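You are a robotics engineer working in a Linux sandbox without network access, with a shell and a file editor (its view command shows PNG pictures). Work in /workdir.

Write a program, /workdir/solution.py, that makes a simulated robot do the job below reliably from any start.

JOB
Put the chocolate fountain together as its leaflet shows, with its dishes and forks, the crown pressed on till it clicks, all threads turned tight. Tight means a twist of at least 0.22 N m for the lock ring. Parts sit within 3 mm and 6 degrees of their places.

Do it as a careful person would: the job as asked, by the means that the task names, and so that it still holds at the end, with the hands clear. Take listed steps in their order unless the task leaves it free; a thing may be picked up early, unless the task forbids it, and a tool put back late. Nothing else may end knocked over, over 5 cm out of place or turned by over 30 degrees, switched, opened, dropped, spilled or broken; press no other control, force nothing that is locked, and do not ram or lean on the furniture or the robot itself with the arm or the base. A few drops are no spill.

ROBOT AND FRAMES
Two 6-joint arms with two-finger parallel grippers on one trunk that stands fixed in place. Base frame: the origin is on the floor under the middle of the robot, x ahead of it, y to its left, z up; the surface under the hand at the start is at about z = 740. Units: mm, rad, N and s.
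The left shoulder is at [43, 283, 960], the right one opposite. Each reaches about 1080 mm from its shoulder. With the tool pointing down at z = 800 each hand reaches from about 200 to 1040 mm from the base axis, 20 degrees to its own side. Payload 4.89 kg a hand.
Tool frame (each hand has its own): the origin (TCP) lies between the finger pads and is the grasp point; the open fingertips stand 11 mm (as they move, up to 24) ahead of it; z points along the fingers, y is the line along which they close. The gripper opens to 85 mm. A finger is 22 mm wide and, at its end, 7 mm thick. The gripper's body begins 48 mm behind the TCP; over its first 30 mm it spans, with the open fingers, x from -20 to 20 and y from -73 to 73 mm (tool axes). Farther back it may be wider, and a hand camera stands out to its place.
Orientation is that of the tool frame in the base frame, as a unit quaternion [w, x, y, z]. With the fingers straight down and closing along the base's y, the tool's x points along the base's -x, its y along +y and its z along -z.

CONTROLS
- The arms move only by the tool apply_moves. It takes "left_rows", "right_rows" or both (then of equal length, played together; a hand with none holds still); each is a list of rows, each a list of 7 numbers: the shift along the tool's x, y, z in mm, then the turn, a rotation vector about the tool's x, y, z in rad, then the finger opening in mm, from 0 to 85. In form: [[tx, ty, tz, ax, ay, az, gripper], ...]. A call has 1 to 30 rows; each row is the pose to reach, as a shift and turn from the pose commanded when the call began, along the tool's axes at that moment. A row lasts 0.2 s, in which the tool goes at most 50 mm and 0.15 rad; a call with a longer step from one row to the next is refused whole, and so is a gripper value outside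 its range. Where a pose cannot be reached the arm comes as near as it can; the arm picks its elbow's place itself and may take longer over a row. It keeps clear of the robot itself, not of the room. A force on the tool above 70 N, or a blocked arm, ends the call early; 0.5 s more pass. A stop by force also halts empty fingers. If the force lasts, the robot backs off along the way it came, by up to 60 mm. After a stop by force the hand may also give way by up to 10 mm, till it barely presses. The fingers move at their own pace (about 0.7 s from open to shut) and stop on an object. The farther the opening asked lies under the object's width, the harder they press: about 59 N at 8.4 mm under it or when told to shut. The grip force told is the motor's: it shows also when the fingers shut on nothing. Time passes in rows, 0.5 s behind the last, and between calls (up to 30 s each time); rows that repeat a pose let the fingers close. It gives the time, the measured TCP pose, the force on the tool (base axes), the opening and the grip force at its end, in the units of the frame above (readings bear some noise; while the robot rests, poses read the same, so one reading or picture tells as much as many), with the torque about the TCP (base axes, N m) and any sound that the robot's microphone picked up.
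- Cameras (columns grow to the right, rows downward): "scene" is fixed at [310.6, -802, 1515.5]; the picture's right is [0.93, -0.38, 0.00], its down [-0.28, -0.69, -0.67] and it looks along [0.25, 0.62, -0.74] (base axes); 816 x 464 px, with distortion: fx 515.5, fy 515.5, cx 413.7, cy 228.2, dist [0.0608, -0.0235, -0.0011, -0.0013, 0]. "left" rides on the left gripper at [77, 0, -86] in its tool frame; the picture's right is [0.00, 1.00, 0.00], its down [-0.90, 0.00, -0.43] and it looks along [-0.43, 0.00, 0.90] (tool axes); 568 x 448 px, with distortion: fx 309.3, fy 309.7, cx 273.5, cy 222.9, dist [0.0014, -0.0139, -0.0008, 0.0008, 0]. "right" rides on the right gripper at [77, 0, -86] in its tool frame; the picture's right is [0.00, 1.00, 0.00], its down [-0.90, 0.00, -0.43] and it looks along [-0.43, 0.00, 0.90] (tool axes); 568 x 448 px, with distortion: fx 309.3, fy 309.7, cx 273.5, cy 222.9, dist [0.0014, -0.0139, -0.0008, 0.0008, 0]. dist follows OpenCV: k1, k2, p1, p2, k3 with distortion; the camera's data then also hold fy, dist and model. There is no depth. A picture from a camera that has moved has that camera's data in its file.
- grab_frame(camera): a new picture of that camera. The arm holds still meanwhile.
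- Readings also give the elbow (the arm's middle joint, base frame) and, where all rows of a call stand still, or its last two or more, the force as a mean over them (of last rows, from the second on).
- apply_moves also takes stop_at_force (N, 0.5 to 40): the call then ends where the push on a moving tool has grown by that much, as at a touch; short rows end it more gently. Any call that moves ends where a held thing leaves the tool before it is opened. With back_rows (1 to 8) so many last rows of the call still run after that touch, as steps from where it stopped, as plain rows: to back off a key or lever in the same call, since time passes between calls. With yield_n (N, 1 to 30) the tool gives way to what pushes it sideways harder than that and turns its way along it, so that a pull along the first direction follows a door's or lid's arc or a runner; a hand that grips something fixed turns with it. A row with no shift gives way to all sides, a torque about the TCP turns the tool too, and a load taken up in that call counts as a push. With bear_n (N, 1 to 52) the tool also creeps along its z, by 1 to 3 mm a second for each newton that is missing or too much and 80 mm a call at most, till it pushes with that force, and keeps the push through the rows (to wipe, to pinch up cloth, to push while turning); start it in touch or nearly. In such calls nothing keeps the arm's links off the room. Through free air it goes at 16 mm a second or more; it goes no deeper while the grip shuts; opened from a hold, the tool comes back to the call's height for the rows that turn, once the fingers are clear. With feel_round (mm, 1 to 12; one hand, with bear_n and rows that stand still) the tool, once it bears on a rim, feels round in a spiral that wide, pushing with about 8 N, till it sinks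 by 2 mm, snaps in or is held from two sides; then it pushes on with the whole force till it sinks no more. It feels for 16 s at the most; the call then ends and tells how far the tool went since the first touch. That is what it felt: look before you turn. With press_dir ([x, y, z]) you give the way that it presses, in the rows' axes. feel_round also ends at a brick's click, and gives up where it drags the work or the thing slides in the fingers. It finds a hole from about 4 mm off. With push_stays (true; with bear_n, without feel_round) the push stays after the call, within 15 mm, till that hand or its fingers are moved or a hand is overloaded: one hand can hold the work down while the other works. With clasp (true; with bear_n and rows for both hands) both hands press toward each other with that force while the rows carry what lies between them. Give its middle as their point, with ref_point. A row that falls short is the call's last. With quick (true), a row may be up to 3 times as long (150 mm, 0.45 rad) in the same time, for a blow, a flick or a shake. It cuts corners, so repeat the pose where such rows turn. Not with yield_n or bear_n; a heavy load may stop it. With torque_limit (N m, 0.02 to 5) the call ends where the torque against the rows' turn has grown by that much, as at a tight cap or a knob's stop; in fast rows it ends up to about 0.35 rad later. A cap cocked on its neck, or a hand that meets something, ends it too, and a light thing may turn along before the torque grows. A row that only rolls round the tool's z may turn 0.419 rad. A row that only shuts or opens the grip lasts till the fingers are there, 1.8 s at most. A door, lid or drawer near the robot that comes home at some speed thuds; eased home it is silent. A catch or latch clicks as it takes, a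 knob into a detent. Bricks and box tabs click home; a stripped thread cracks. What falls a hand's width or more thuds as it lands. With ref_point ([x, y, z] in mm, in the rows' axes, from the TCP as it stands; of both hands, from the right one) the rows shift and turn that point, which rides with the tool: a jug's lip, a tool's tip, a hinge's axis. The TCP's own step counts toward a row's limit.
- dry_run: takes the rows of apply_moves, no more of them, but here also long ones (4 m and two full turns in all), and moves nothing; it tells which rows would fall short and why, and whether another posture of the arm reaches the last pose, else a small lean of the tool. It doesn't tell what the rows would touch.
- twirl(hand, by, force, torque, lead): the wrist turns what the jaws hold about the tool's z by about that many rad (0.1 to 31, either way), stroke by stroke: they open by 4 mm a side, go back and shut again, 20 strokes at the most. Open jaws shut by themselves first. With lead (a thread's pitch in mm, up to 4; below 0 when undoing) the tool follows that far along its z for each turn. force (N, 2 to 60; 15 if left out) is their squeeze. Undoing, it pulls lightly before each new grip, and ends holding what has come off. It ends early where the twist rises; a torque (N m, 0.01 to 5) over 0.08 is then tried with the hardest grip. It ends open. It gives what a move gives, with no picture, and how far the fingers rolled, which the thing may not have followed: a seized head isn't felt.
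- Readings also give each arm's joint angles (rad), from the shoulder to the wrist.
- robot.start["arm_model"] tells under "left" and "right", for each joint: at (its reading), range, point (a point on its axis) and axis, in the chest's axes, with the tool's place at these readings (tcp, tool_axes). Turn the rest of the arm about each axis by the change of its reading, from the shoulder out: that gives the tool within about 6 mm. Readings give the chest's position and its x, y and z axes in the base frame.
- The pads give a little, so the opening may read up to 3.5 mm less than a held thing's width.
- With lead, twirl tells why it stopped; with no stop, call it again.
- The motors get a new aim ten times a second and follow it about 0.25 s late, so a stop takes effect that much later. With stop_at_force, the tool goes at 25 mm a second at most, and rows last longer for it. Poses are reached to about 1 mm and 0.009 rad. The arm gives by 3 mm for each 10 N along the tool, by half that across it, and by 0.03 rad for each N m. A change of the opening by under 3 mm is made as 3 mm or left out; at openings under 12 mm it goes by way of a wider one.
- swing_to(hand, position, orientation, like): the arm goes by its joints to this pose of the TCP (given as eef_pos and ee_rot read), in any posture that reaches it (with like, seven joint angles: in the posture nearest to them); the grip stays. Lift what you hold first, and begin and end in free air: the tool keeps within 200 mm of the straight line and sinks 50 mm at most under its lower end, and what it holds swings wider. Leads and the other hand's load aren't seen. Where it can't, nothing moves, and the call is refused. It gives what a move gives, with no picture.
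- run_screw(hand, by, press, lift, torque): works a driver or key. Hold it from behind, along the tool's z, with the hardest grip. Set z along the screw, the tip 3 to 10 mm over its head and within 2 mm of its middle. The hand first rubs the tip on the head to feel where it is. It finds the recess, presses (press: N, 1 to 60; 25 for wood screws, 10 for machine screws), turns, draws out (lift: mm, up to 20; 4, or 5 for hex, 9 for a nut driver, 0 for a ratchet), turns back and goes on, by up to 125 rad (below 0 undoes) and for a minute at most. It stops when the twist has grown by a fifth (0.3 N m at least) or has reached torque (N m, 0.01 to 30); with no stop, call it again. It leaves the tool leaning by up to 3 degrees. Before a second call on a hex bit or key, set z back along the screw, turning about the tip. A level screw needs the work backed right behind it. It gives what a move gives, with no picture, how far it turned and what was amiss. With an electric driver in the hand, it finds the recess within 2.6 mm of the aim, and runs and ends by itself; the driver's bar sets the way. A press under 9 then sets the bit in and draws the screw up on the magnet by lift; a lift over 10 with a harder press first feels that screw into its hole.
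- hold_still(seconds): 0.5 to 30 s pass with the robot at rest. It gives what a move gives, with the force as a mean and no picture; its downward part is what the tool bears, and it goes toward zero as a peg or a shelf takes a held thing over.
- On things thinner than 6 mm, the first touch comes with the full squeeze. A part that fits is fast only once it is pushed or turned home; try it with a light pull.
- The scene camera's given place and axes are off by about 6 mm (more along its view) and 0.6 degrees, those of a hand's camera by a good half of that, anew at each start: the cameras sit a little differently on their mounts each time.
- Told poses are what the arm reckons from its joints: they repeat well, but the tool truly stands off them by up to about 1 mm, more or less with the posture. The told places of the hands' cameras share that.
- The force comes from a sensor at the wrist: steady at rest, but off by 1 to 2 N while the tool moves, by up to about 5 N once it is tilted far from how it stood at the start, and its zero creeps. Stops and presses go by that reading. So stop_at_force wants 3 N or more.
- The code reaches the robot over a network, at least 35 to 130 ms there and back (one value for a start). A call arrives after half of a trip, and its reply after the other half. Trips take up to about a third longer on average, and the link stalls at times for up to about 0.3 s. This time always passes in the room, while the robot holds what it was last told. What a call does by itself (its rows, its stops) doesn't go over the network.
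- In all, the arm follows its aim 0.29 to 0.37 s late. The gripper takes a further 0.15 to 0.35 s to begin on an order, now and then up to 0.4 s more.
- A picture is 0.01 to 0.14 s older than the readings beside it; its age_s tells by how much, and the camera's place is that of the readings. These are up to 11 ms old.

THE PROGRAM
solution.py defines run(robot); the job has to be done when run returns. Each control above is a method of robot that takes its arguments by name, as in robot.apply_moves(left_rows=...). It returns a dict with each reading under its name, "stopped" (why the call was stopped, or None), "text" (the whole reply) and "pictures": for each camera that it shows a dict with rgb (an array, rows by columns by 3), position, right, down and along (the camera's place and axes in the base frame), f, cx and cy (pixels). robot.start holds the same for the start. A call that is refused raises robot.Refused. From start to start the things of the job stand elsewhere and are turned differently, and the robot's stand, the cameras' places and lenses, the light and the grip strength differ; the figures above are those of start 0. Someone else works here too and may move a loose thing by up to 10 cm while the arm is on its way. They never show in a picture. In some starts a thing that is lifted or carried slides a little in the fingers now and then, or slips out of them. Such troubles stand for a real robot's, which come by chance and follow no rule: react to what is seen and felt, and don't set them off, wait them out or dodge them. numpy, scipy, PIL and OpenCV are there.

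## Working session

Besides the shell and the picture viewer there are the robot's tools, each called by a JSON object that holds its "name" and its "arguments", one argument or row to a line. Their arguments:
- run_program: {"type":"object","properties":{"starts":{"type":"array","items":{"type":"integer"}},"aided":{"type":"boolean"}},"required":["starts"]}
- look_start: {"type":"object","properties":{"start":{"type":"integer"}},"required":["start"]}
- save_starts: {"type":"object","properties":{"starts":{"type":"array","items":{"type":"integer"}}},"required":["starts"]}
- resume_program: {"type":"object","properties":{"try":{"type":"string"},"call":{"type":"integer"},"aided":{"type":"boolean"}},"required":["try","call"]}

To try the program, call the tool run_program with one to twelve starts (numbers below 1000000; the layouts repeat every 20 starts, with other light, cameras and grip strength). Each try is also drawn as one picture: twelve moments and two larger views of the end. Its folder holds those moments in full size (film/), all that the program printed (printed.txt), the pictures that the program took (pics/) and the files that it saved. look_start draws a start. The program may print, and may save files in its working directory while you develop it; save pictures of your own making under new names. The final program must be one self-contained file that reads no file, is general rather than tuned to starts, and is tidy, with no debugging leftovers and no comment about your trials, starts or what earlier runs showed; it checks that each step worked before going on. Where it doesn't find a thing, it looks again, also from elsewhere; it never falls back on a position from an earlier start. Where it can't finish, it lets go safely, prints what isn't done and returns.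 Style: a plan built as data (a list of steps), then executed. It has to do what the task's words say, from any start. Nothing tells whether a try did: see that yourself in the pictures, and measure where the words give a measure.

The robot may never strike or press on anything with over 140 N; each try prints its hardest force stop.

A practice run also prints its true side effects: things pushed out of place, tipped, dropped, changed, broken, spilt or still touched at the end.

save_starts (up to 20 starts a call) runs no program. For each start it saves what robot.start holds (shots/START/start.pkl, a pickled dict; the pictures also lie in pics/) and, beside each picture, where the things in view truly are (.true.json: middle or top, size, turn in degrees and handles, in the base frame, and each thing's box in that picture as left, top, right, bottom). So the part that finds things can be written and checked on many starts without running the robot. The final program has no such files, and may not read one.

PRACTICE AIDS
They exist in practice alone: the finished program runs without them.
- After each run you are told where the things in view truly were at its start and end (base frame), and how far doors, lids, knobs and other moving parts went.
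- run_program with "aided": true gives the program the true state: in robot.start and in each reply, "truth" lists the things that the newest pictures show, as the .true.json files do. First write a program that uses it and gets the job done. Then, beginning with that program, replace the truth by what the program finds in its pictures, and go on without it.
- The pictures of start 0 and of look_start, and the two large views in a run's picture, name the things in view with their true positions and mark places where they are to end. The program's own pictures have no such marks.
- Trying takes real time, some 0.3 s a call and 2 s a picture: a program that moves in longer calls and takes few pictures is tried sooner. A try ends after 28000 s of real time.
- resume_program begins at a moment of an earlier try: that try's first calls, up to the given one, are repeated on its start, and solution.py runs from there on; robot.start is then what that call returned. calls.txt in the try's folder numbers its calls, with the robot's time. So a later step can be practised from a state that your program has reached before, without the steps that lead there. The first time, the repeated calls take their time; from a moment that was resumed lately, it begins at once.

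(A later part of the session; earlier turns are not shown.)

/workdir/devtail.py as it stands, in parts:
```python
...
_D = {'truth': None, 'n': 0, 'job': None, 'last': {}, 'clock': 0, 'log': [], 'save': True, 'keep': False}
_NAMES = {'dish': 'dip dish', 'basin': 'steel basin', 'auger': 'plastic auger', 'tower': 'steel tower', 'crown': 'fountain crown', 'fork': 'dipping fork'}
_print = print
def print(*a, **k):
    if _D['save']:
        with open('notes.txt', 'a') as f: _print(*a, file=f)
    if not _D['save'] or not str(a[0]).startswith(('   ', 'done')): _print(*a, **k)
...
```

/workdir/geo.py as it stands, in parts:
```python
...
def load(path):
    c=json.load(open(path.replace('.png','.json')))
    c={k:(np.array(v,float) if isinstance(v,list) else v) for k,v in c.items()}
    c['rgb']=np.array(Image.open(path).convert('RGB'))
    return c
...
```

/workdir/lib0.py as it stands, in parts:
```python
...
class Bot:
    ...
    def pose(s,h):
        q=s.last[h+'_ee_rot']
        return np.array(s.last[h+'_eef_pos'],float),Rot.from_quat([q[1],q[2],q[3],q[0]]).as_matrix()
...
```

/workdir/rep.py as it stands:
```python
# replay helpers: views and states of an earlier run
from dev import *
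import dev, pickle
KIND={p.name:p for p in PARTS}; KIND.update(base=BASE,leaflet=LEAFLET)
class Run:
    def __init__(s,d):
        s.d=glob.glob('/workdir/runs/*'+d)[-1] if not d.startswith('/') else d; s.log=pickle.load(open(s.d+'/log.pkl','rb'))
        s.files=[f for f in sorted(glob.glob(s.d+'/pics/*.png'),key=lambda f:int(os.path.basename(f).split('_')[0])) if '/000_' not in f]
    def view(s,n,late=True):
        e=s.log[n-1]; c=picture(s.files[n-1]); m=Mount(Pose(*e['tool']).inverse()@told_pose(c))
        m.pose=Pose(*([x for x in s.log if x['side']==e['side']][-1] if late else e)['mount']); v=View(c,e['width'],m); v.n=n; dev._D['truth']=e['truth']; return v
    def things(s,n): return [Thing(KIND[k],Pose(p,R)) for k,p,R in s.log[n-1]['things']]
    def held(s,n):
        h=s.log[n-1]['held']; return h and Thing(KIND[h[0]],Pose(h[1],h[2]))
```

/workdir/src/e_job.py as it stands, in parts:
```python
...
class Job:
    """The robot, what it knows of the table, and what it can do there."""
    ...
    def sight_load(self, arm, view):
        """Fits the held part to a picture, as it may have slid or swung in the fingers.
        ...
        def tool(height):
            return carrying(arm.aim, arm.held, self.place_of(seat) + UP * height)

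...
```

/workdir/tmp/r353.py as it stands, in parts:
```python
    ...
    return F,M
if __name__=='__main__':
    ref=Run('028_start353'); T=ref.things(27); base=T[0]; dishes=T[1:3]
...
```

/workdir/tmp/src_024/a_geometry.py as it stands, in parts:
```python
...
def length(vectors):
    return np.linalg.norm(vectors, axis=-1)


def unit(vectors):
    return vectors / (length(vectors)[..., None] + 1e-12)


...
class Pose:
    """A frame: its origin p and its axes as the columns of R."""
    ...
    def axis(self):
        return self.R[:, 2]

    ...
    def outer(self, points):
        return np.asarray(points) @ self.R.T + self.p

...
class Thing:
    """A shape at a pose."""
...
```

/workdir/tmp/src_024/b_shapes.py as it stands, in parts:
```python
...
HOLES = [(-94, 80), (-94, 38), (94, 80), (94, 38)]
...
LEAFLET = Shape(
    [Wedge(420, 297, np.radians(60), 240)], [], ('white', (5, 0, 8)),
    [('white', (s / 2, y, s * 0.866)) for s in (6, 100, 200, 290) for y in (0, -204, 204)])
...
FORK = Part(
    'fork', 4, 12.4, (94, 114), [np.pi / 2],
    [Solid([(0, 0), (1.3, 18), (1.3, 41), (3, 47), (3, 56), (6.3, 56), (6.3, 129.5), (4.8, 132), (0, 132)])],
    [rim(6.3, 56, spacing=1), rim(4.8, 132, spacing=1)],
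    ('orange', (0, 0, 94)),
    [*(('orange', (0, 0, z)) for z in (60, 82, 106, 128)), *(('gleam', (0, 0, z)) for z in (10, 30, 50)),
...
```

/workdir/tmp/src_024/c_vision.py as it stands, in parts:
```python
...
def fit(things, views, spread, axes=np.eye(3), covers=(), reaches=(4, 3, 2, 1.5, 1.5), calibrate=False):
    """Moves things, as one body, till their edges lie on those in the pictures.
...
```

View /workdir/tmp/m.png

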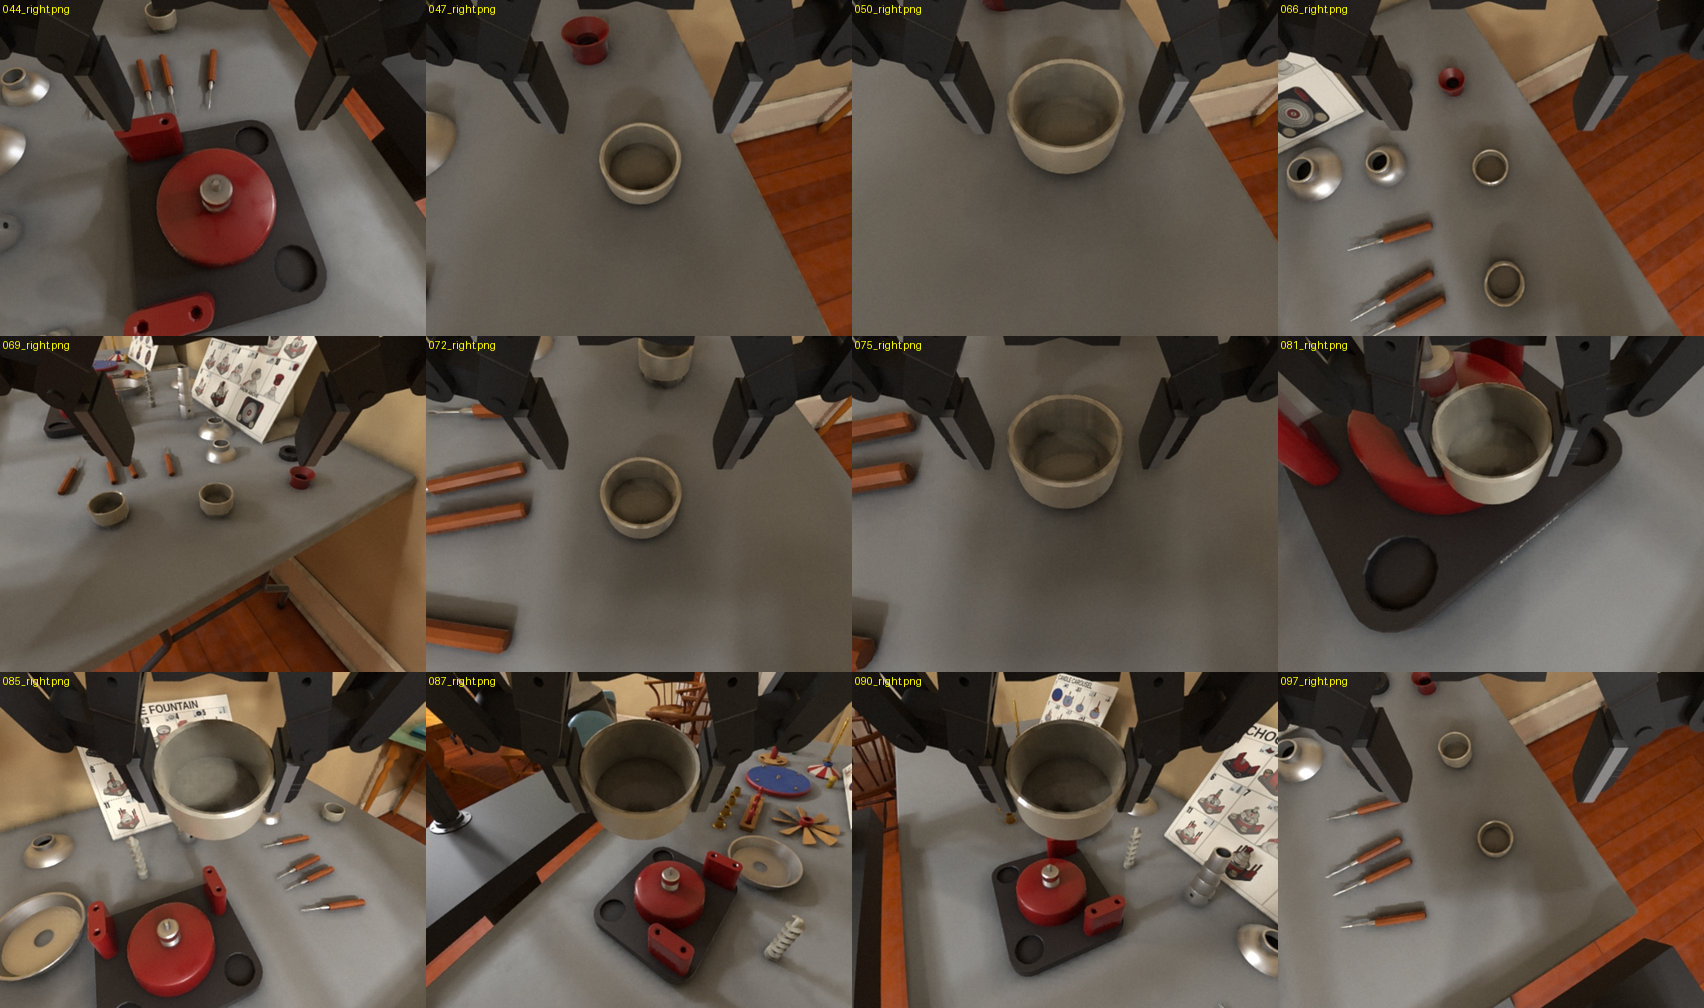

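```bash
cd /workdir; grep -h -E "check crown" runs/02[4-8]*/notes.txt | cut -c1-150 | head -40; echo; grep -B3 -A3 snap runs/028_start351/notes.txt | cut -c1-220; echo; grep -n -E "fork|load|down|said|put" runs/028_start351/notes.txt | sed -n '/done: crown pressed/,$p' | head -5;  sed -n '/done: crown pressed/,$p' runs/028_start351/notes.txt | grep -v -E "TOOLDIFF|review|said" | cut -c1-200
```

```text
    check crown 0.53 0.95 [-0.3  0.3  2.8] 0.3 #59
    check crown 0.52 1.95 [-0.2 -0.3  0.6] 0.2 #78
    check crown 0.54 0.95 [-0.1  0.2  3.1] 0.0 #62
    check crown 0.51 1.61 [0.3 0.2 1.4] 0.1 #81
    check crown 0.59 0.95 [-0.6 -0.1  1.9] 0.3 #58
    check crown 0.51 1.79 [-0.5  0.1  0.6] 0.2 #77
    check crown 0.55 0.95 [0.1 0.2 3.3] 0.2 #58
    check crown 0.28 0.78 [-0.1 -1.   1.6] 0.4 #77
    check crown 0.55 0.95 [-0.2  0.3  1.6] 0.2 #59
    check crown 0.5 1.95 [0.  0.3 0.1] 0.8 #78
    check crown 0.58 0.95 [-0.8 -0.7  2.3] 0.0 #58
    check crown 0.6 1.6 [-1.3  0.3  0.4] 0.1 #77
    check crown 0.58 0.95 [-0.4 -0.2  2.7] 0.2 #63
    check crown 0.48 1.95 [ 0.4  0.4 -0.2] 0.5 #83
    check crown 0.58 0.95 [0.3 0.4 2.7] 0.2 #58
    check crown 0.52 1.18 [0.8 0.5 1.5] 0.2 #77
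    check crown 0.59 0.95 [-0.6  0.   2.6] 0.3 #58
    check crown 0.3 1.47 [0.3 0.7 1.4] 0.6 #83
    check crown 0.61 0.95 [-0.2  0.4  2.5] 0.2 #59
    check crown 0.56 1.94 [-0.7 -0.4  0.9] 0.3 #78
    check crown 0.48 0.96 [0.2 0.3 1.6] 0.3 | err [-0.5  1.3 -0.5] tilt 0 0.3 #78
    check crown 0.54 1.2 [-0.9 -0.4  1.2] 0.4 | err [-0.9  0.7  1.1] tilt 0 0.4 #99
    check crown 0.55 0.95 [0.2 0.9 2.5] 0.3 | err [-0.2  1.4  0.4] tilt 0 0.3 #108
    check crown 0.54 1.95 [ 0.2 -0.   1. ] 0.2 | err [-0.2  1.   0.9] tilt 0 0.2 #127
    check crown 0.55 0.95 [-0.3  0.3  2.6] 0.2 | err [-0.8 -0.   0.5] tilt 0 0.2 #75
    check crown 0.62 0.94 [ 0.6 -0.4  1.8] 0.3 | err [ 0.1 -1.3  1.7] tilt 0 0.3 #94
    check crown 0.64 0.95 [-0.3 -0.5  2.1] 0.2 | err [-1.1  0.1 -0. ] tilt 0 0.2 #93
    check crown 0.59 0.72 [0.5 0.4 0.4] 0.4 | err [-0.6 -0.4  0.3] tilt 0 0.4 #125
    check crown 0.55 [-1.1  0.5  3. ] 0.4 | err [-1.2  0.7  0.9] tilt 0 0.4 #63
    check crown 0.52 [1.3 0.  0.5] 2.4 | err [-0.1  1.4  0.2] tilt 0 2.4 #96
    check crown 0.57 [-0.3 -0.4  2.6] 0.1 | err [-0.5  0.   0.5] tilt 0 0.1 #61
    check crown 0.41 [ 0.1 -1.   1.1] 0.4 | err [-0.1 -0.8  1. ] tilt 0 0.4 #80
    check crown 0.55 [-0.8 -0.3  2. ] 0.1 | err [-0.6  0.4 -0.1] tilt 0 0.1 #61
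    check crown 0.47 [0.3 0.2 0.9] 0.3 | err [0.2 0.6 0.8] tilt 0 0.3 #80
    check crown 0.6 [-0.5 -0.1  2.6] 0.2 | err [-0.1 -0.4  0.5] tilt 0 0.2 #59
    check crown 0.51 [-0.5 -0.3  1.3] 0.1 | err [-0.6 -0.5  1.2] tilt 0 0.1 #78

done: crown onto the tower
    fountain 0.53 0.52 [-0.1 -0.2 -0. ] 0.0
    said t=501 [ 599.8 -104.8  990.1] w 34.0 F [-0.2, -0.1, 2.2] ['stopped in row 5 (right hand): the force on the tool changed by as much as was asked; ']
    said t=504 [ 599.3 -104.   976.2] w 37.4 F [-2.4, 4.9, 9.9] ['heard: snap']
done: crown pressed till it clicks
    choice 0.37 right [ 548.3 -319.7  746.3] [-1.6 -0.8 -0. ]
    sight fork 0.36 [-0.9 -0.7 -0. ] [(0.36, array([-0.9, -0.7, -0. ]))] | err [ 0.4 -0.4  0.3] tilt 90 90.0 #65

done: crown pressed till it clicks
    choice 0.37 right [ 548.3 -319.7  746.3] [-1.6 -0.8 -0. ]
    sight fork 0.36 [-0.9 -0.7 -0. ] [(0.36, array([-0.9, -0.7, -0. ]))] | err [ 0.4 -0.4  0.3] tilt 90 90.0 #65
    sight fork 0.38 [ 0.4  0.7 -0. ] [(0.38, array([ 0.4,  0.7, -0. ]))] | err [0.8 0.3 0.3] tilt 90 90.0 #66
    grip 12.6 12.6 [-0.7 -0.6 -0.6]
    load [0.57, 0.55, 0.38, 0.49, 0.42] moved [-0.1  0.8  0.9] [-0. -0.  0.] | err [-1.4  1.1 -1. ] tilt 0 0.1 #67
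    fountain 0.57 0.2 [-0.9 -1.  -0. ] -0.1
    down [ 0.9  0.5 -0.2]
    down [ 0.9  0.5 -0.2]
    down [ 0.9  0.5 -0.2]
    down [ 0.9  0.5 -0.2]
    down [ 0.9  0.5 -0.2]
    down [ 0.9  0.5 -0.2]
    check fork 0.5 [ 1.4  1.7 -0.6] 0.7 | err [-0.4  1.6 -0.6] tilt 0 0.7 #68
done: fork 1 into its holder
    choice 1.17 right [ 721.1 -339.4  746.3] [-1.7 -0.8  0. ]
    sight fork 0.4 [-0.4 -0.4 -0. ] [(0.4, array([-0.4, -0.4, -0. ]))] | err [0.7 0.2 0.3] tilt 90 90.0 #69
    sight fork 0.41 [ 0.1  0.4 -0. ] [(0.41, array([ 0.1,  0.4, -0. ]))] | err [0.8 0.6 0.3] tilt 90 90.0 #70
    grip 12.6 12.6 [-0.2 -0.3 -0.3]
    load [0.48, 0.46, 0.41, 0.49, 0.5] moved [-0.3 -0.3  1.2] [ 0.4  0.  -0.4] | err [0.4 0.7 1.6] tilt 0 0.4 #71
    fountain 0.58 0.19 [1.1 2.1 0. ] -0.4
    load [0.46, 0.44, 0.44, 0.39, 0.43] moved [1.6 0.3 1.1] [-0.1 -0.   0. ] | err [ 1.   0.4 -0.5] tilt 1 0.2 #72
    fountain 0.58 0.2 [ 0.6  0.5 -0. ] 0.0
    down [ 0.2 -0.9 -0.7]
    down [ 0.2 -0.9 -0.7]
    down [ 0.2 -0.9 -0.7]
    down [ 0.2 -0.9 -0.7]
    down [ 0.2 -0.9 -0.7]
    down [ 0.2 -0.9 -0.7]
    check fork 0.47 [-0.5 -1.6 -0.9] 0.4 | err [ 0.4  0.2 -0.9] tilt 0 0.4 #73
done: fork 2 into its holder
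    choice 1.07 right [ 661.4 -329.7  746.3] [-1.6 -0.6  0. ]
    sight fork 0.38 [-0.5 -0.4 -0. ] [(0.38, array([-0.5, -0.4, -0. ]))] | err [-0.1 -0.1  0.3] tilt 90 90.0 #74
    sight fork 0.36 [ 0.3  0.5 -0. ] [(0.36, array([0.3, 0.5, 0. ]))] | err [0.2 0.4 0.3] tilt 90 90.0 #75
    grip 12.6 12.6 [-0.8 -0.3 -0.8]
    load [0.54, 0.52, 0.51, 0.3, 0.35] moved [0.2 1.5 0.8] [-0.2 -0.   0.3] | err [-0.1  1.  -0.7] tilt 1 0.5 #76
    fountain 0.43 0.26 [-2.8 -0.8 -0. ] 0.1
    load [0.54, 0.52, 0.53, 0.42, 0.51] moved [-0.2 -0.   0.2] [ 0.  0. -0.] | err [-0.4  1.2 -1.1] tilt 0 0.0 #77
    fountain 0.44 0.29 [ 0.8 -0.5 -0. ] -0.2
    down [ 1.6  0.4 -0.1]
    down [ 1.6  0.4 -0.1]
    down [ 1.6  0.4 -0.1]
    down [ 1.6  0.4 -0.1]
    down [ 1.6  0.4 -0.1]
    down [ 1.6  0.4 -0.1]
    check fork 0.55 [ 2.7 -0.4 -0.6] 0.7 | err [-0.1  0.7 -0.6] tilt 0 0.7 #78
done: fork 3 into its holder
    choice 0.32 right [ 615.6 -326.6  746.3] [-1.5 -0.8 -0. ]
    sight fork 0.38 [-0.3 -0.6 -0. ] [(0.37, array([-0.3, -0.6, -0. ]))] | err [ 0.3 -0.2  0.3] tilt 90 90.0 #79
    sight fork 0.36 [-0.   0.4 -0. ] [(0.36, array([-0. ,  0.4,  0. ]))] | err [0.3 0.2 0.3] tilt 90 90.0 #80
    grip 12.6 12.6 [ 0.1  0.  -0.5]
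    load [0.57, 0.55, 0.48, 0.55, 0.42] moved [0.2 0.1 0.9] [ 0.2 -0.  -0.2] | err [-0.4  1.4 -0.3] tilt 0 0.4 #81
    fountain 0.33 0.34 [-0.6  0.9 -0. ] -0.2
    down [ 0.2 -0.4 55.5]
    down [ 0.2 -0.4 55.5]
    down [ 0.2 -0.4 55.5]
    down [ 0.2 -0.4 55.5]
    down [ 0.2 -0.4 55.5]
    down [ 0.2 -0.4 55.5]
    load [0.58, 0.56, 0.5, 0.55, 0.5] moved [ 0.1 -0.2 -0.1] [ 0.1  0.  -0.1] | err [ 0.3  0.7 -0.9] tilt 1 0.2 #82
    fountain 0.38 0.33 [ 0.8 -0.6  0. ] 0.0
    down [-0.2 -0.4 55.4]
    down [-0.2 -0.4 55.4]
    down [-0.2 -0.4 55.4]
    down [-0.2 -0.4 55.4]
    down [-0.2 -0.4 55.4]
    down [-0.2 -0.4 55.4]
  the fork does not go onto its seat
    put down 0.22 [ 592.4 -398.2  766.1] [-1.5 -0.8 -0. ] 1.57
    found fork 0.33 [ 589.4 -350.6  746.3] 1.57 | err [-0.6  0.4  0.3] tilt 90 90.0
    choice 0.31 right [ 589.4 -350.6  746.3] [-1.5 -0.8 -0. ]
    sight fork 0.37 [ 0.7 -0.8 -0. ] [(0.37, array([ 0.7, -0.8,  0. ]))] | err [ 0.1 -0.3  0.3] tilt 90 90.0 #85
    sight fork 0.33 [ 0.3  0.6 -0. ] [(0.33, array([0.3, 0.6, 0. ]))] | err [0.4 0.2 0.3] tilt 90 90.0 #86
    grip 12.6 12.6 [-0.4 -0.4  0.1]
    load [0.55, 0.56, 0.53, 0.44, 0.47] moved [0.2 1.4 1.1] [-0.3 -0.   0.3] | err [-0.2  1.7 -0.6] tilt 1 0.4 #87
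    fountain 0.32 0.33 [-0.1  0.5 -0. ] -0.0
    down [ 0.8  0.3 55.3]
    down [ 0.8  0.3 55.3]
    down [ 0.8  0.3 55.3]
    down [ 0.8  0.3 55.3]
    down [ 0.8  0.3 55.3]
    down [ 0.8  0.3 55.3]
    load [0.56, 0.54, 0.45, 0.54, 0.46] moved [ 0.2 -0.8 -0.3] [ 0.3  0.  -0.3] | err [ 0.3  1.2 -1. ] tilt 1 0.4 #88
    fountain 0.38 0.33 [-0.2 -0.3 -0. ] 0.1
    down [ 0.5  0.3 55.2]
    down [ 0.5  0.3 55.2]
    down [ 0.5  0.3 55.2]
    down [ 0.5  0.3 55.2]
    down [ 0.5  0.3 55.2]
    down [ 0.5  0.3 55.2]
  the fork does not go onto its seat
    put down 0.19 [ 592.5 -398.6  766.5] [-1.5 -0.8 -0. ] 1.57
    found fork 0.35 [ 589.2 -351.1  746.3] 1.57 | err [-0.8 -0.1  0.3] tilt 90 90.0
    choice 0.31 right [ 589.2 -351.1  746.3] [-1.5 -0.8 -0. ]
    sight fork 0.38 [ 1.1 -1.1 -0. ] [(0.38, array([ 1. , -1.1, -0. ]))] | err [ 0.2 -1.2  0.3] tilt 90 90.0 #91
    sight fork 0.35 [-0.2  1.1 -0. ] [(0.24, array([0.3, 0. , 0. ]))] | err [-0.  -0.2  0.3] tilt 90 90.0 #92
    grip 12.6 12.6 [-0.6 -1.1  0.2]
    load [0.58, 0.56, 0.42, 0.57, 0.56] moved [-0.   1.4  0.8] [-0.2 -0.   0.2] | err [-0.6  0.6 -1.5] tilt 1 0.5 #93
    fountain 0.35 0.33 [ 0.1  0.4 -0. ] -0.0
    down [ 1.7 -0.3 -0.5]
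    down [ 1.7 -0.3 -0.5]
    down [ 1.7 -0.3 -0.5]
    down [ 1.7 -0.3 -0.5]
    down [ 1.7 -0.3 -0.5]
    down [ 1.7 -0.3 -0.5]
    check fork 0.58 [ 2.8 -1.4 -0.7] 0.7 | err [ 0.8  0.8 -0.7] tilt 0 0.7 #94
done: fork 4 into its holder
    check dish 0.55 [ 0.6 -0.1 -0.7] 2.4 | err [-0.7  0.5 -0.3] tilt 0 2.4 #96
    check dish 0.64 [ 0.8 -1.1 -1.4] 2.4 | err [-0.4  1.3 -0.9] tilt 0 2.4 #96
    check basin 0.51 [ 1.1 -0.6 -0.4] 2.5 | err [-0.5  0.8 -0.7] tilt 0 2.5 #96
    check large tier 0.68 [ 1.2 -0.6 -0.5] 2.5 | err [-0.4  0.8 -0.6] tilt 0 2.5 #96
    check medium tier 0.48 [ 1.2  0.3 -0.3] 2.5 | err [-0.4  0.6 -0.4] tilt 0 2.5 #96
    check small tier 0.36 [ 1.4  0.1 -0.1] 2.7 | err [-0.3  0.6 -0.2] tilt 0 2.7 #96
    check crown 0.52 [1.3 0.  0.5] 2.4 | err [-0.1  1.4  0.2] tilt 0 2.4 #96
    check fork 0.5 [ 3.  -0.8 -0.2] 2.4 | err [ 0.1  1.  -0.2] tilt 0 2.4 #96
    check fork 0.39 [-0.1 -0.2 -0.9] 2.5 | err [-0.5  0.9 -1. ] tilt 0 2.5 #96
    check fork 0.49 [ 3.  -2.6 -0.2] 2.5 | err [-0.1 -0.2 -0.3] tilt 0 2.5 #96
    check fork 0.4 [ 3.1 -0.7 -0.8] 0.7 | err [ 1.   1.1 -0.9] tilt 0 0.7 #96
done: all looked over
done: hands clear
```

```bash
cd /workdir; python3 - <<'E'
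import pickle,glob
for d in sorted(glob.glob('runs/028*')):
    L=pickle.load(open(d+'/log.pkl','rb'))
    z=[(e['n'],t['centre'][2]) for e in L for t in e['truth'] or [] if t['name']=='fountain crown' and t['centre'][2]>900]
    print(d,z[:8]); 
print([t for t in L[-1]['truth'] if t['name']=='fountain crown'])
E
awk '{print $1,$2,$4}' runs/027_start351/calls.txt | sed -n 225,262p | tr '\n' ';'
```

```text
runs/028_start351 [(62, 990.0), (63, 955.0), (64, 955.0), (65, 953.0), (66, 953.0), (67, 953.0), (68, 953.0), (69, 953.0)]
runs/028_start353 [(60, 991.0), (61, 955.0), (62, 955.0), (63, 953.0), (64, 953.0), (65, 953.0), (66, 953.0), (67, 953.0)]
runs/028_start354 [(60, 989.0), (61, 955.0), (62, 955.0), (63, 953.0), (64, 953.0), (65, 953.0), (66, 953.0), (67, 953.0)]
runs/028_start357 [(58, 990.0), (59, 955.0), (60, 955.0), (61, 953.0), (62, 953.0), (63, 953.0), (64, 953.0), (65, 953.0)]
[{'name': 'fountain crown', 'centre': [456.0, 12.0, 953.0], 'size': [48.0, 48.0, 25.0], 'yaw': -101.0, 'tilt': 0, 'foot_top_z': [941.0, 966.0]}]
225 544.9 apply_moves;226 549.2 apply_moves;227 549.2 grab_frame;228 551.7 apply_moves;229 554.1 apply_moves;230 555.8 apply_moves;231 557.3 apply_moves;232 557.4 grab_frame;233 559.6 apply_moves;234 559.7 grab_frame;235 562.2 apply_moves;236 563.9 apply_moves;237 565.2 apply_moves;238 567.2 apply_moves;239 568.4 apply_moves;240 569.7 apply_moves;241 576.2 apply_moves;242 576.2 grab_frame;243 577.5 apply_moves;244 579.8 apply_moves;245 579.8 grab_frame;246 581.6 apply_moves;247 583.3 apply_moves;248 590.2 apply_moves;249 591.1 apply_moves;250 591.2 grab_frame;251 593.3 apply_moves;252 597.8 apply_moves;253 599.3 apply_moves;254 601.4 apply_moves;255 601.5 grab_frame;256 609.1 apply_moves;257 609.2 grab_frame;258 610.4 apply_moves;259 612.7 apply_moves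;260 612.8 grab_frame;261 614.7 apply_moves;262 616.2 apply_moves;
```

```bash
cd /workdir; python3 - <<'E'
from PIL import Image
a=Image.open('runs/028_start351/ov081_load.jpg'); b=Image.open('runs/028_start351/ov067_load.jpg')
W=Image.new('RGB',(1704,672)); W.paste(a.resize((852,672),Image.LANCZOS),(0,0)); W.paste(b.resize((852,672),Image.LANCZOS),(852,0)); W.save('tmp/m.png')
E
cat > tmp/orth.py <<'E'
from rep import *
for d in ('028_start351','028_start353','024_start338','025_start312'):
    r=Run(d); print(d,['%.0e'%abs(np.linalg.det(e['things'][0][2])-1) for e in r.log[16::6]]+['%.0e'%abs(np.linalg.det(r.log[-1]['things'][0][2])-1)])
E
cd tmp; ../py orth.py
```

```text
028_start351 ['2e-15', '6e-15', '2e-14', '2e-13', '4e-12', '4e-11', '1e-10', '3e-09', '3e-08', '9e-08', '2e-06', '6e-05', '6e-04', '2e-03', '2e-03']
028_start353 ['1e-15', '4e-15', '3e-14', '1e-13', '3e-12', '8e-12', '2e-10', '6e-10', '6e-09', '5e-08', '2e-07', '5e-07']
024_start338 ['1e-15', '4e-15', '4e-14', '1e-12', '3e-12', '3e-11', '8e-11', '7e-10', '6e-09', '6e-08', '5e-07', '2e-06', '2e-06']
025_start312 ['4e-16', '9e-16', '6e-15', '2e-14', '2e-13', '2e-13', '5e-13', '5e-13', '5e-13', '5e-13', '5e-12', '1e-11', '4e-11', '4e-10', '3e-09', '9e-08', '3e-07', '3e-06', '8e-06', '8e-06']
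```

View /workdir/tmp/m.png

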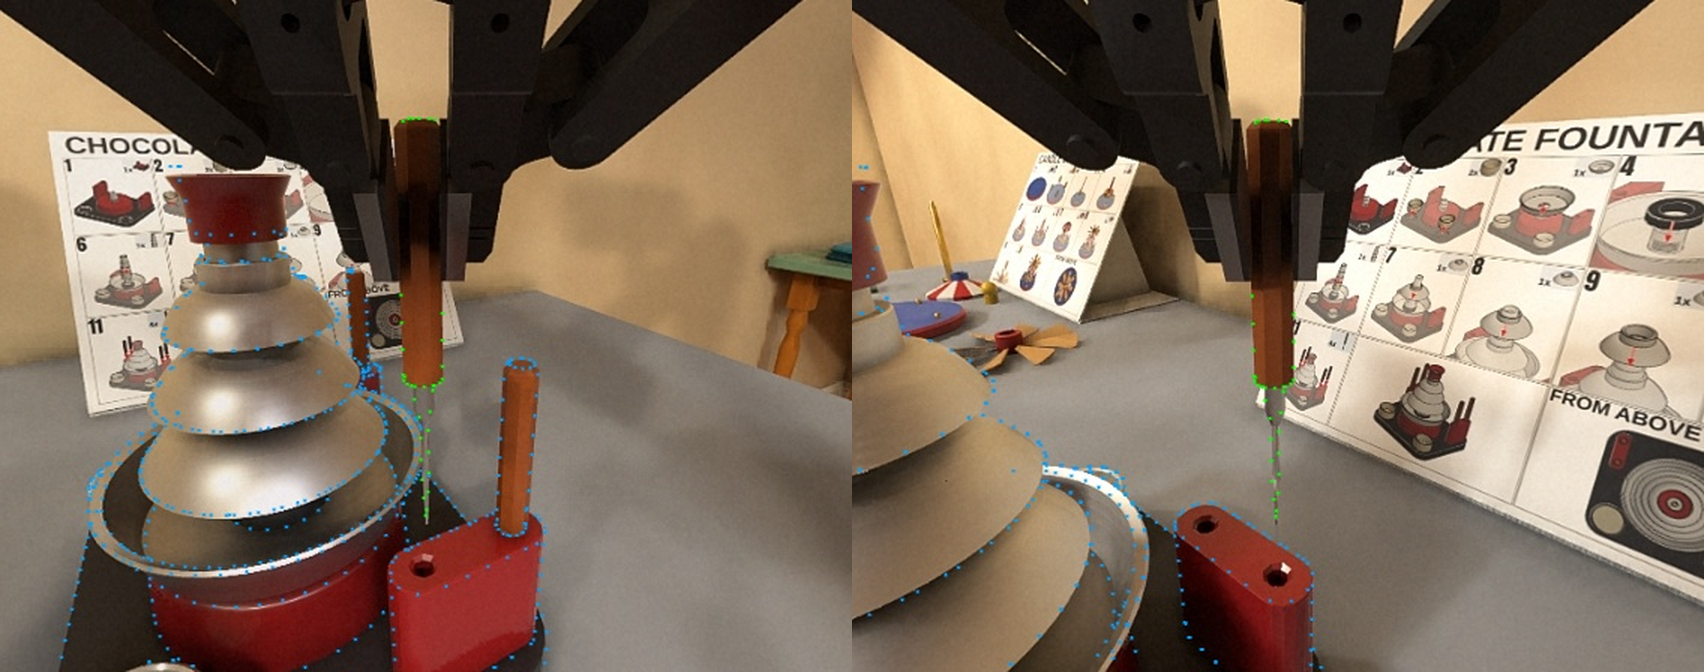

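```bash
cd /workdir; ls runs | sed 's/_start.*//' | uniq -c | tail -12 | tr '\n' ' '; cat > tmp/holes.py <<'E'
from rep import *
import sys
from multiprocessing import Pool
def ortho(p): 
    u,_,vt=np.linalg.svd(p.R); return Pose(p.p,u@vt)
def one(d):
    try: r=Run(d)
    except Exception as e: return []
    if not r.log[-1]['truth']: return []
    out=[]
    ends=[t['centre'] for e in r.log[-12:] for t in e['truth'] or [] if t['name']=='dipping fork' and t['centre'][2]==834 and t['tilt']<2]
    if not ends: return []
    ends=np.array(ends)
    first=None
    for e in r.log:
        if not(e['held'] and e['held'][0]=='fork'): continue
        n=e['n']; v=r.view(n)
        T=r.things(n); k=[t.shape for t in T].index(LEAFLET); F=T[:k]
        for t in F: t.pose=ortho(t.pose)
        if first is None: first=F[0].pose
        held=r.held(n); fork=Thing(FORK,v.tool@held.pose)
        holes=F[0].pose.outer([(*h,83) for h in HOLES]); i=length(holes-fork.pose.p).argmin()
        if length(holes[i]-fork.pose.p)>40: continue
        j=length(ends[:,:2]-holes[i,:2]).argmin(); true=ends[j,:2]
        if length(true-holes[i,:2])>8: continue
        tf=[t for t in e['truth'] if t['name']=='dipping fork' and length(t['centre']-fork.middle)<10]
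        head=unit(v.tool.axis[:2]); ax=np.array([head,[-head[1],head[0]]])
        row={}
        spot=np.array([*HOLES[i],83.])
        row['first']=first.outer(spot)[:2]-true
        for name,spread,only in (('A',[2,2,0,0,0,.015],0),('Abase',[2,2,0,0,0,.015],1),('Z',[2,2,2,0,0,.015],0),('Zbase',[2,2,2,0,0,.015],1),('6',[2,2,2,.006,.006,.015],0),('6base',[2,2,2,.006,.006,.015],1)):
            G=[Thing(t.shape,t.pose) for t in F]
            fit(G[:1] if only else G,[v],spread,covers=[fork,*G])
            row[name]=G[0].pose.outer(spot)[:2]-true
        fe=(fork.middle-tf[0]['centre'])[:2] if tf and tf[0]['tilt']<2 else np.full(2,np.nan)
        row['forkraw']=fe
        if n<len(r.log) and r.log[n]['held']: 
            f2=Thing(FORK,v.tool@r.held(n+1).pose)
        class A: pass
        a=A(); a.held=held
        import builtins,io,contextlib
        with contextlib.redirect_stdout(io.StringIO()):
            try: f2=Job.sight_load(None,a,v); row['forkfit']=(f2.middle-tf[0]['centre'])[:2] if tf and tf[0]['tilt']<2 else np.full(2,np.nan); row['tipmove']=(f2.pose.p-fork.pose.p)[:2]
            except Setback: row['forkfit']=row['tipmove']=np.full(2,np.nan)
        out.append((d[-12:],n,{k:ax@x for k,x in row.items()}))
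    return out
if __name__=='__main__':
    ds=sorted(glob.glob('/workdir/runs/02[0-358]_*'))
    with Pool(os.cpu_count()) as p: R=sum(p.map(one,ds),[])
    pickle.dump(R,open('holes.pkl','wb')); print(len(R))
    for k in R[0][2]:
        a=np.array([r[2][k] for r in R]); print(k,'mean',np.nanmean(a,0),'std',np.nanstd(a,0),'max',np.nanmax(abs(a),0))
E
cd tmp; nproc; time ../py holes.py
```

```text
     10 017      10 018       8 019       8 020       1 021       6 022       4 023      10 024       5 025      10 026      10 027       4 028 2multiprocessing.pool.RemoteTraceback: 
"""
Traceback (most recent call last):
  File "/workdir/tmp/holes.py", line 43, in one
    try: f2=Job.sight_load(None,a,v); row['forkfit']=(f2.middle-tf[0]['centre'])[:2] if tf and tf[0]['tilt']<2 else np.full(2,np.nan); row['tipmove']=(f2.pose.p-fork.pose.p)[:2]
            ~~~~~~~~~~~~~~^^^^^^^^^^
  File "<string>", line 1451, in sight_load
AttributeError: 'NoneType' object has no attribute 'fountain'
"""

The above exception was the direct cause of the following exception:

Traceback (most recent call last):
  File "/workdir/tmp/holes.py", line 49, in <module>
    with Pool(os.cpu_count()) as p: R=sum(p.map(one,ds),[])
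                                          ~~~~~^^^^^^^^
AttributeError: 'NoneType' object has no attribute 'fountain'

real	0m9.877s
user	0m18.104s
sys	0m0.182s
```

```bash
cd /workdir/tmp; sed -i 's/a=A(); a.held=held/a=A(); a.held=held; a.fountain=F/; s/Job.sight_load(None,a,v)/Job.sight_load(a,a,v)/' holes.py; time ../py holes.py
```

```text
75
first mean [ 0.2 -0. ] std [0.5 0.5] max [1.3 1.3]
A mean [-0.2  0.4] std [0.9 0.4] max [2.7 1.2]
Abase mean [-0.1  0.3] std [0.7 0.5] max [2.  1.4]
Z mean [-0.3  0.3] std [0.9 0.4] max [2.3 1.3]
Zbase mean [-0.3  0.3] std [0.6 0.5] max [1.6 1.4]
6 mean [-0.2  0.3] std [0.8 0.4] max [2.4 1.3]
6base mean [-0.4  0.3] std [0.6 0.5] max [1.6 1.4]
forkraw mean [-0.7  0.2] std [0.8 0.5] max [3.6 1.5]
forkfit mean [-0.1  0.4] std [1.1 0.4] max [3.9 1.8]
tipmove mean [0.7 0.2] std [1.1 0.6] max [4.4 1.5]
real	3m6.504s
user	5m2.519s
sys	0m0.392s
```

```bash
cd /workdir/tmp; python3 - <<'E'
import pickle,numpy as np
np.set_printoptions(precision=2,suppress=True,linewidth=200)
R=pickle.load(open('holes.pkl','rb'))
g=lambda k: np.array([r[2][k] for r in R])
for h in ('first','A','Abase','Zbase','6base'):
    for f in ('forkraw','forkfit'):
        d=g(h)-g(f); print(h,f,np.nanmean(d,0),np.nanstd(d,0),'rms',np.sqrt(np.nanmean(d**2,0)),np.nanmax(abs(d),0))
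for r in R:
    if abs(r[2]['tipmove'][0])>2 or abs(r[2]['forkraw'][0])>2 or np.isnan(r[2]['forkraw'][0]): print(r[0],r[1],{k:r[2][k] for k in('first','A','forkraw','forkfit','tipmove')})
E
cd ..; grep -h -B4 "down \[.* 5[0-9]\.[0-9]\]" runs/02[0-58]*/notes.txt | grep -E "load|fountain" | cut -c1-170 | head -40
```

```text
first forkraw [ 0.88 -0.26] [0.92 0.73] rms [1.28 0.77] [3.91 1.92]
first forkfit [ 0.34 -0.45] [1.17 0.67] rms [1.22 0.8 ] [4.36 1.85]
A forkraw [0.45 0.13] [1.1  0.64] rms [1.19 0.65] [4.01 1.95]
A forkfit [-0.09 -0.06] [1.27 0.47] rms [1.27 0.48] [4.04 1.12]
Abase forkraw [0.51 0.06] [0.92 0.74] rms [1.05 0.74] [3.65 2.15]
Abase forkfit [-0.03 -0.13] [1.13 0.52] rms [1.13 0.53] [4.09 1.13]
Zbase forkraw [0.34 0.08] [0.88 0.72] rms [0.95 0.73] [3.16 2.04]
Zbase forkfit [-0.2  -0.11] [1.05 0.51] rms [1.06 0.52] [3.6  1.05]
6base forkraw [0.29 0.09] [0.9  0.72] rms [0.95 0.73] [3.   2.15]
6base forkfit [-0.25 -0.1 ] [1.06 0.5 ] rms [1.09 0.51] [3.44 1.09]
022_start313 100 {'first': array([-0.21,  0.57]), 'A': array([0.67, 0.49]), 'forkraw': array([-0.6 , -0.13]), 'forkfit': array([-3.28,  0.08]), 'tipmove': array([-2.68,  0.97])}
022_start313 101 {'first': array([-0.21,  0.57]), 'A': array([0.37, 0.42]), 'forkraw': array([-3.64,  0.19]), 'forkfit': array([-2.62,  0.16]), 'tipmove': array([ 1.02, -0.01])}
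023_start310 91 {'first': array([ 0.67, -0.06]), 'A': array([0.25, 0.28]), 'forkraw': array([nan, nan]), 'forkfit': array([nan, nan]), 'tipmove': array([ 1.96, -0.26])}
025_start300 82 {'first': array([-0.17, -0.49]), 'A': array([-0.35,  0.32]), 'forkraw': array([-0.45,  0.76]), 'forkfit': array([-3.93,  0.99]), 'tipmove': array([-3.49,  0.6 ])}
025_start300 83 {'first': array([-0.17, -0.49]), 'A': array([-0.08,  0.31]), 'forkraw': array([-3.36,  0.67]), 'forkfit': array([0.93, 0.64]), 'tipmove': array([4.28, 0.03])}
025_start312 97 {'first': array([ 0.44, -0.21]), 'A': array([ 0.22, -0.21]), 'forkraw': array([-1.16,  0.14]), 'forkfit': array([-3.78,  0.28]), 'tipmove': array([-2.62,  0.23])}
025_start312 98 {'first': array([ 0.44, -0.21]), 'A': array([ 0.12, -0.06]), 'forkraw': array([-3.47,  0.48]), 'forkfit': array([-3.91,  0.14]), 'tipmove': array([-0.44, -1.29])}
025_start312 103 {'first': array([ 0.44, -0.22]), 'A': array([0.35, 0.01]), 'forkraw': array([nan, nan]), 'forkfit': array([nan, nan]), 'tipmove': array([ 0.5 , -0.18])}
025_start312 104 {'first': array([ 0.44, -0.22]), 'A': array([ 0.14, -0.02]), 'forkraw': array([nan, nan]), 'forkfit': array([nan, nan]), 'tipmove': array([ 4.44, -0.62])}
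025_start312 105 {'first': array([ 0.44, -0.22]), 'A': array([ 0.06, -0.03]), 'forkraw': array([nan, nan]), 'forkfit': array([nan, nan]), 'tipmove': array([ 0.13, -0.01])}
025_start312 114 {'first': array([-0.03,  0.11]), 'A': array([-0.66, -0.06]), 'forkraw': array([nan, nan]), 'forkfit': array([nan, nan]), 'tipmove': array([2.57, 0.21])}
025_start312 118 {'first': array([0.37, 0.58]), 'A': array([-0.33,  0.43]), 'forkraw': array([nan, nan]), 'forkfit': array([nan, nan]), 'tipmove': array([1.91, 0.2 ])}
028_start354 69 {'first': array([-0.13, -0.27]), 'A': array([-0.73,  0.39]), 'forkraw': array([nan, nan]), 'forkfit': array([nan, nan]), 'tipmove': array([ 1.79, -0.02])}
028_start354 73 {'first': array([0.47, 0.63]), 'A': array([-0.35,  0.77]), 'forkraw': array([nan, nan]), 'forkfit': array([nan, nan]), 'tipmove': array([1.3 , 0.15])}
    load [0.47, 0.47, 0.45, 0.49, 0.37] moved [-1.  -0.6  1.1] [ 0.4 -0.  -0.4] #74
    fountain 0.59 0.21 [0.8 0.1 0. ] -0.5
    load [0.53, 0.51, 0.48, 0.48, 0.43] moved [ 0.4 -0.2 -0.4] [ 0.2 -0.  -0.2] #75
    fountain 0.57 0.21 [0.1 0.1 0. ] -0.1
    load [0.5, 0.48, 0.48, 0.48, 0.47] moved [ 1.6  0.2 -2.1] [-0.1 -0.   0.1] | err [-3.4  1.7  2.1] tilt 0 0.2 #97
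    fountain 0.58 0.14 [-0.5  0.2 -0. ] -0.1
    load [0.5, 0.48, 0.41, 0.46, 0.47] moved [ 0.4 -1.3 -0.2] [ 0.6 -0.  -0.6] | err [-3.6  1.6  2.2] tilt 1 1.1 #98
    fountain 0.62 0.14 [-0.1  0.2 -0. ] -0.0
    load [0.56, 0.53, 0.53, 0.54, 0.46] moved [-1.  -0.2 -0.3] [ 0.2  0.  -0.2] | err [-4.1  1.4  1.8] tilt 5 0.5 #103
    fountain 0.59 0.14 [ 0.1  0.1 -0. ] -0.1
    fountain 0.61 0.14 [-0.1 -0.  -0. ] 0.1
    load [0.57, 0.55, 0.51, 0.55, 0.47] moved [-0.  -0.   0.2] [ 0. -0. -0.] | err [ 0.8 -0.2 -0.5] tilt 5 0.4 #105
    fountain 0.63 0.15 [-0. -0. -0.] 0.0
    load [0.57, 0.55, 0.48, 0.55, 0.42] moved [0.2 0.1 0.9] [ 0.2 -0.  -0.2] | err [-0.4  1.4 -0.3] tilt 0 0.4 #81
    fountain 0.33 0.34 [-0.6  0.9 -0. ] -0.2
    load [0.58, 0.56, 0.5, 0.55, 0.5] moved [ 0.1 -0.2 -0.1] [ 0.1  0.  -0.1] | err [ 0.3  0.7 -0.9] tilt 1 0.2 #82
    fountain 0.38 0.33 [ 0.8 -0.6  0. ] 0.0
    load [0.55, 0.56, 0.53, 0.44, 0.47] moved [0.2 1.4 1.1] [-0.3 -0.   0.3] | err [-0.2  1.7 -0.6] tilt 1 0.4 #87
    fountain 0.32 0.33 [-0.1  0.5 -0. ] -0.0
    load [0.56, 0.54, 0.45, 0.54, 0.46] moved [ 0.2 -0.8 -0.3] [ 0.3  0.  -0.3] | err [ 0.3  1.2 -1. ] tilt 1 0.4 #88
    fountain 0.38 0.33 [-0.2 -0.3 -0. ] 0.1
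```

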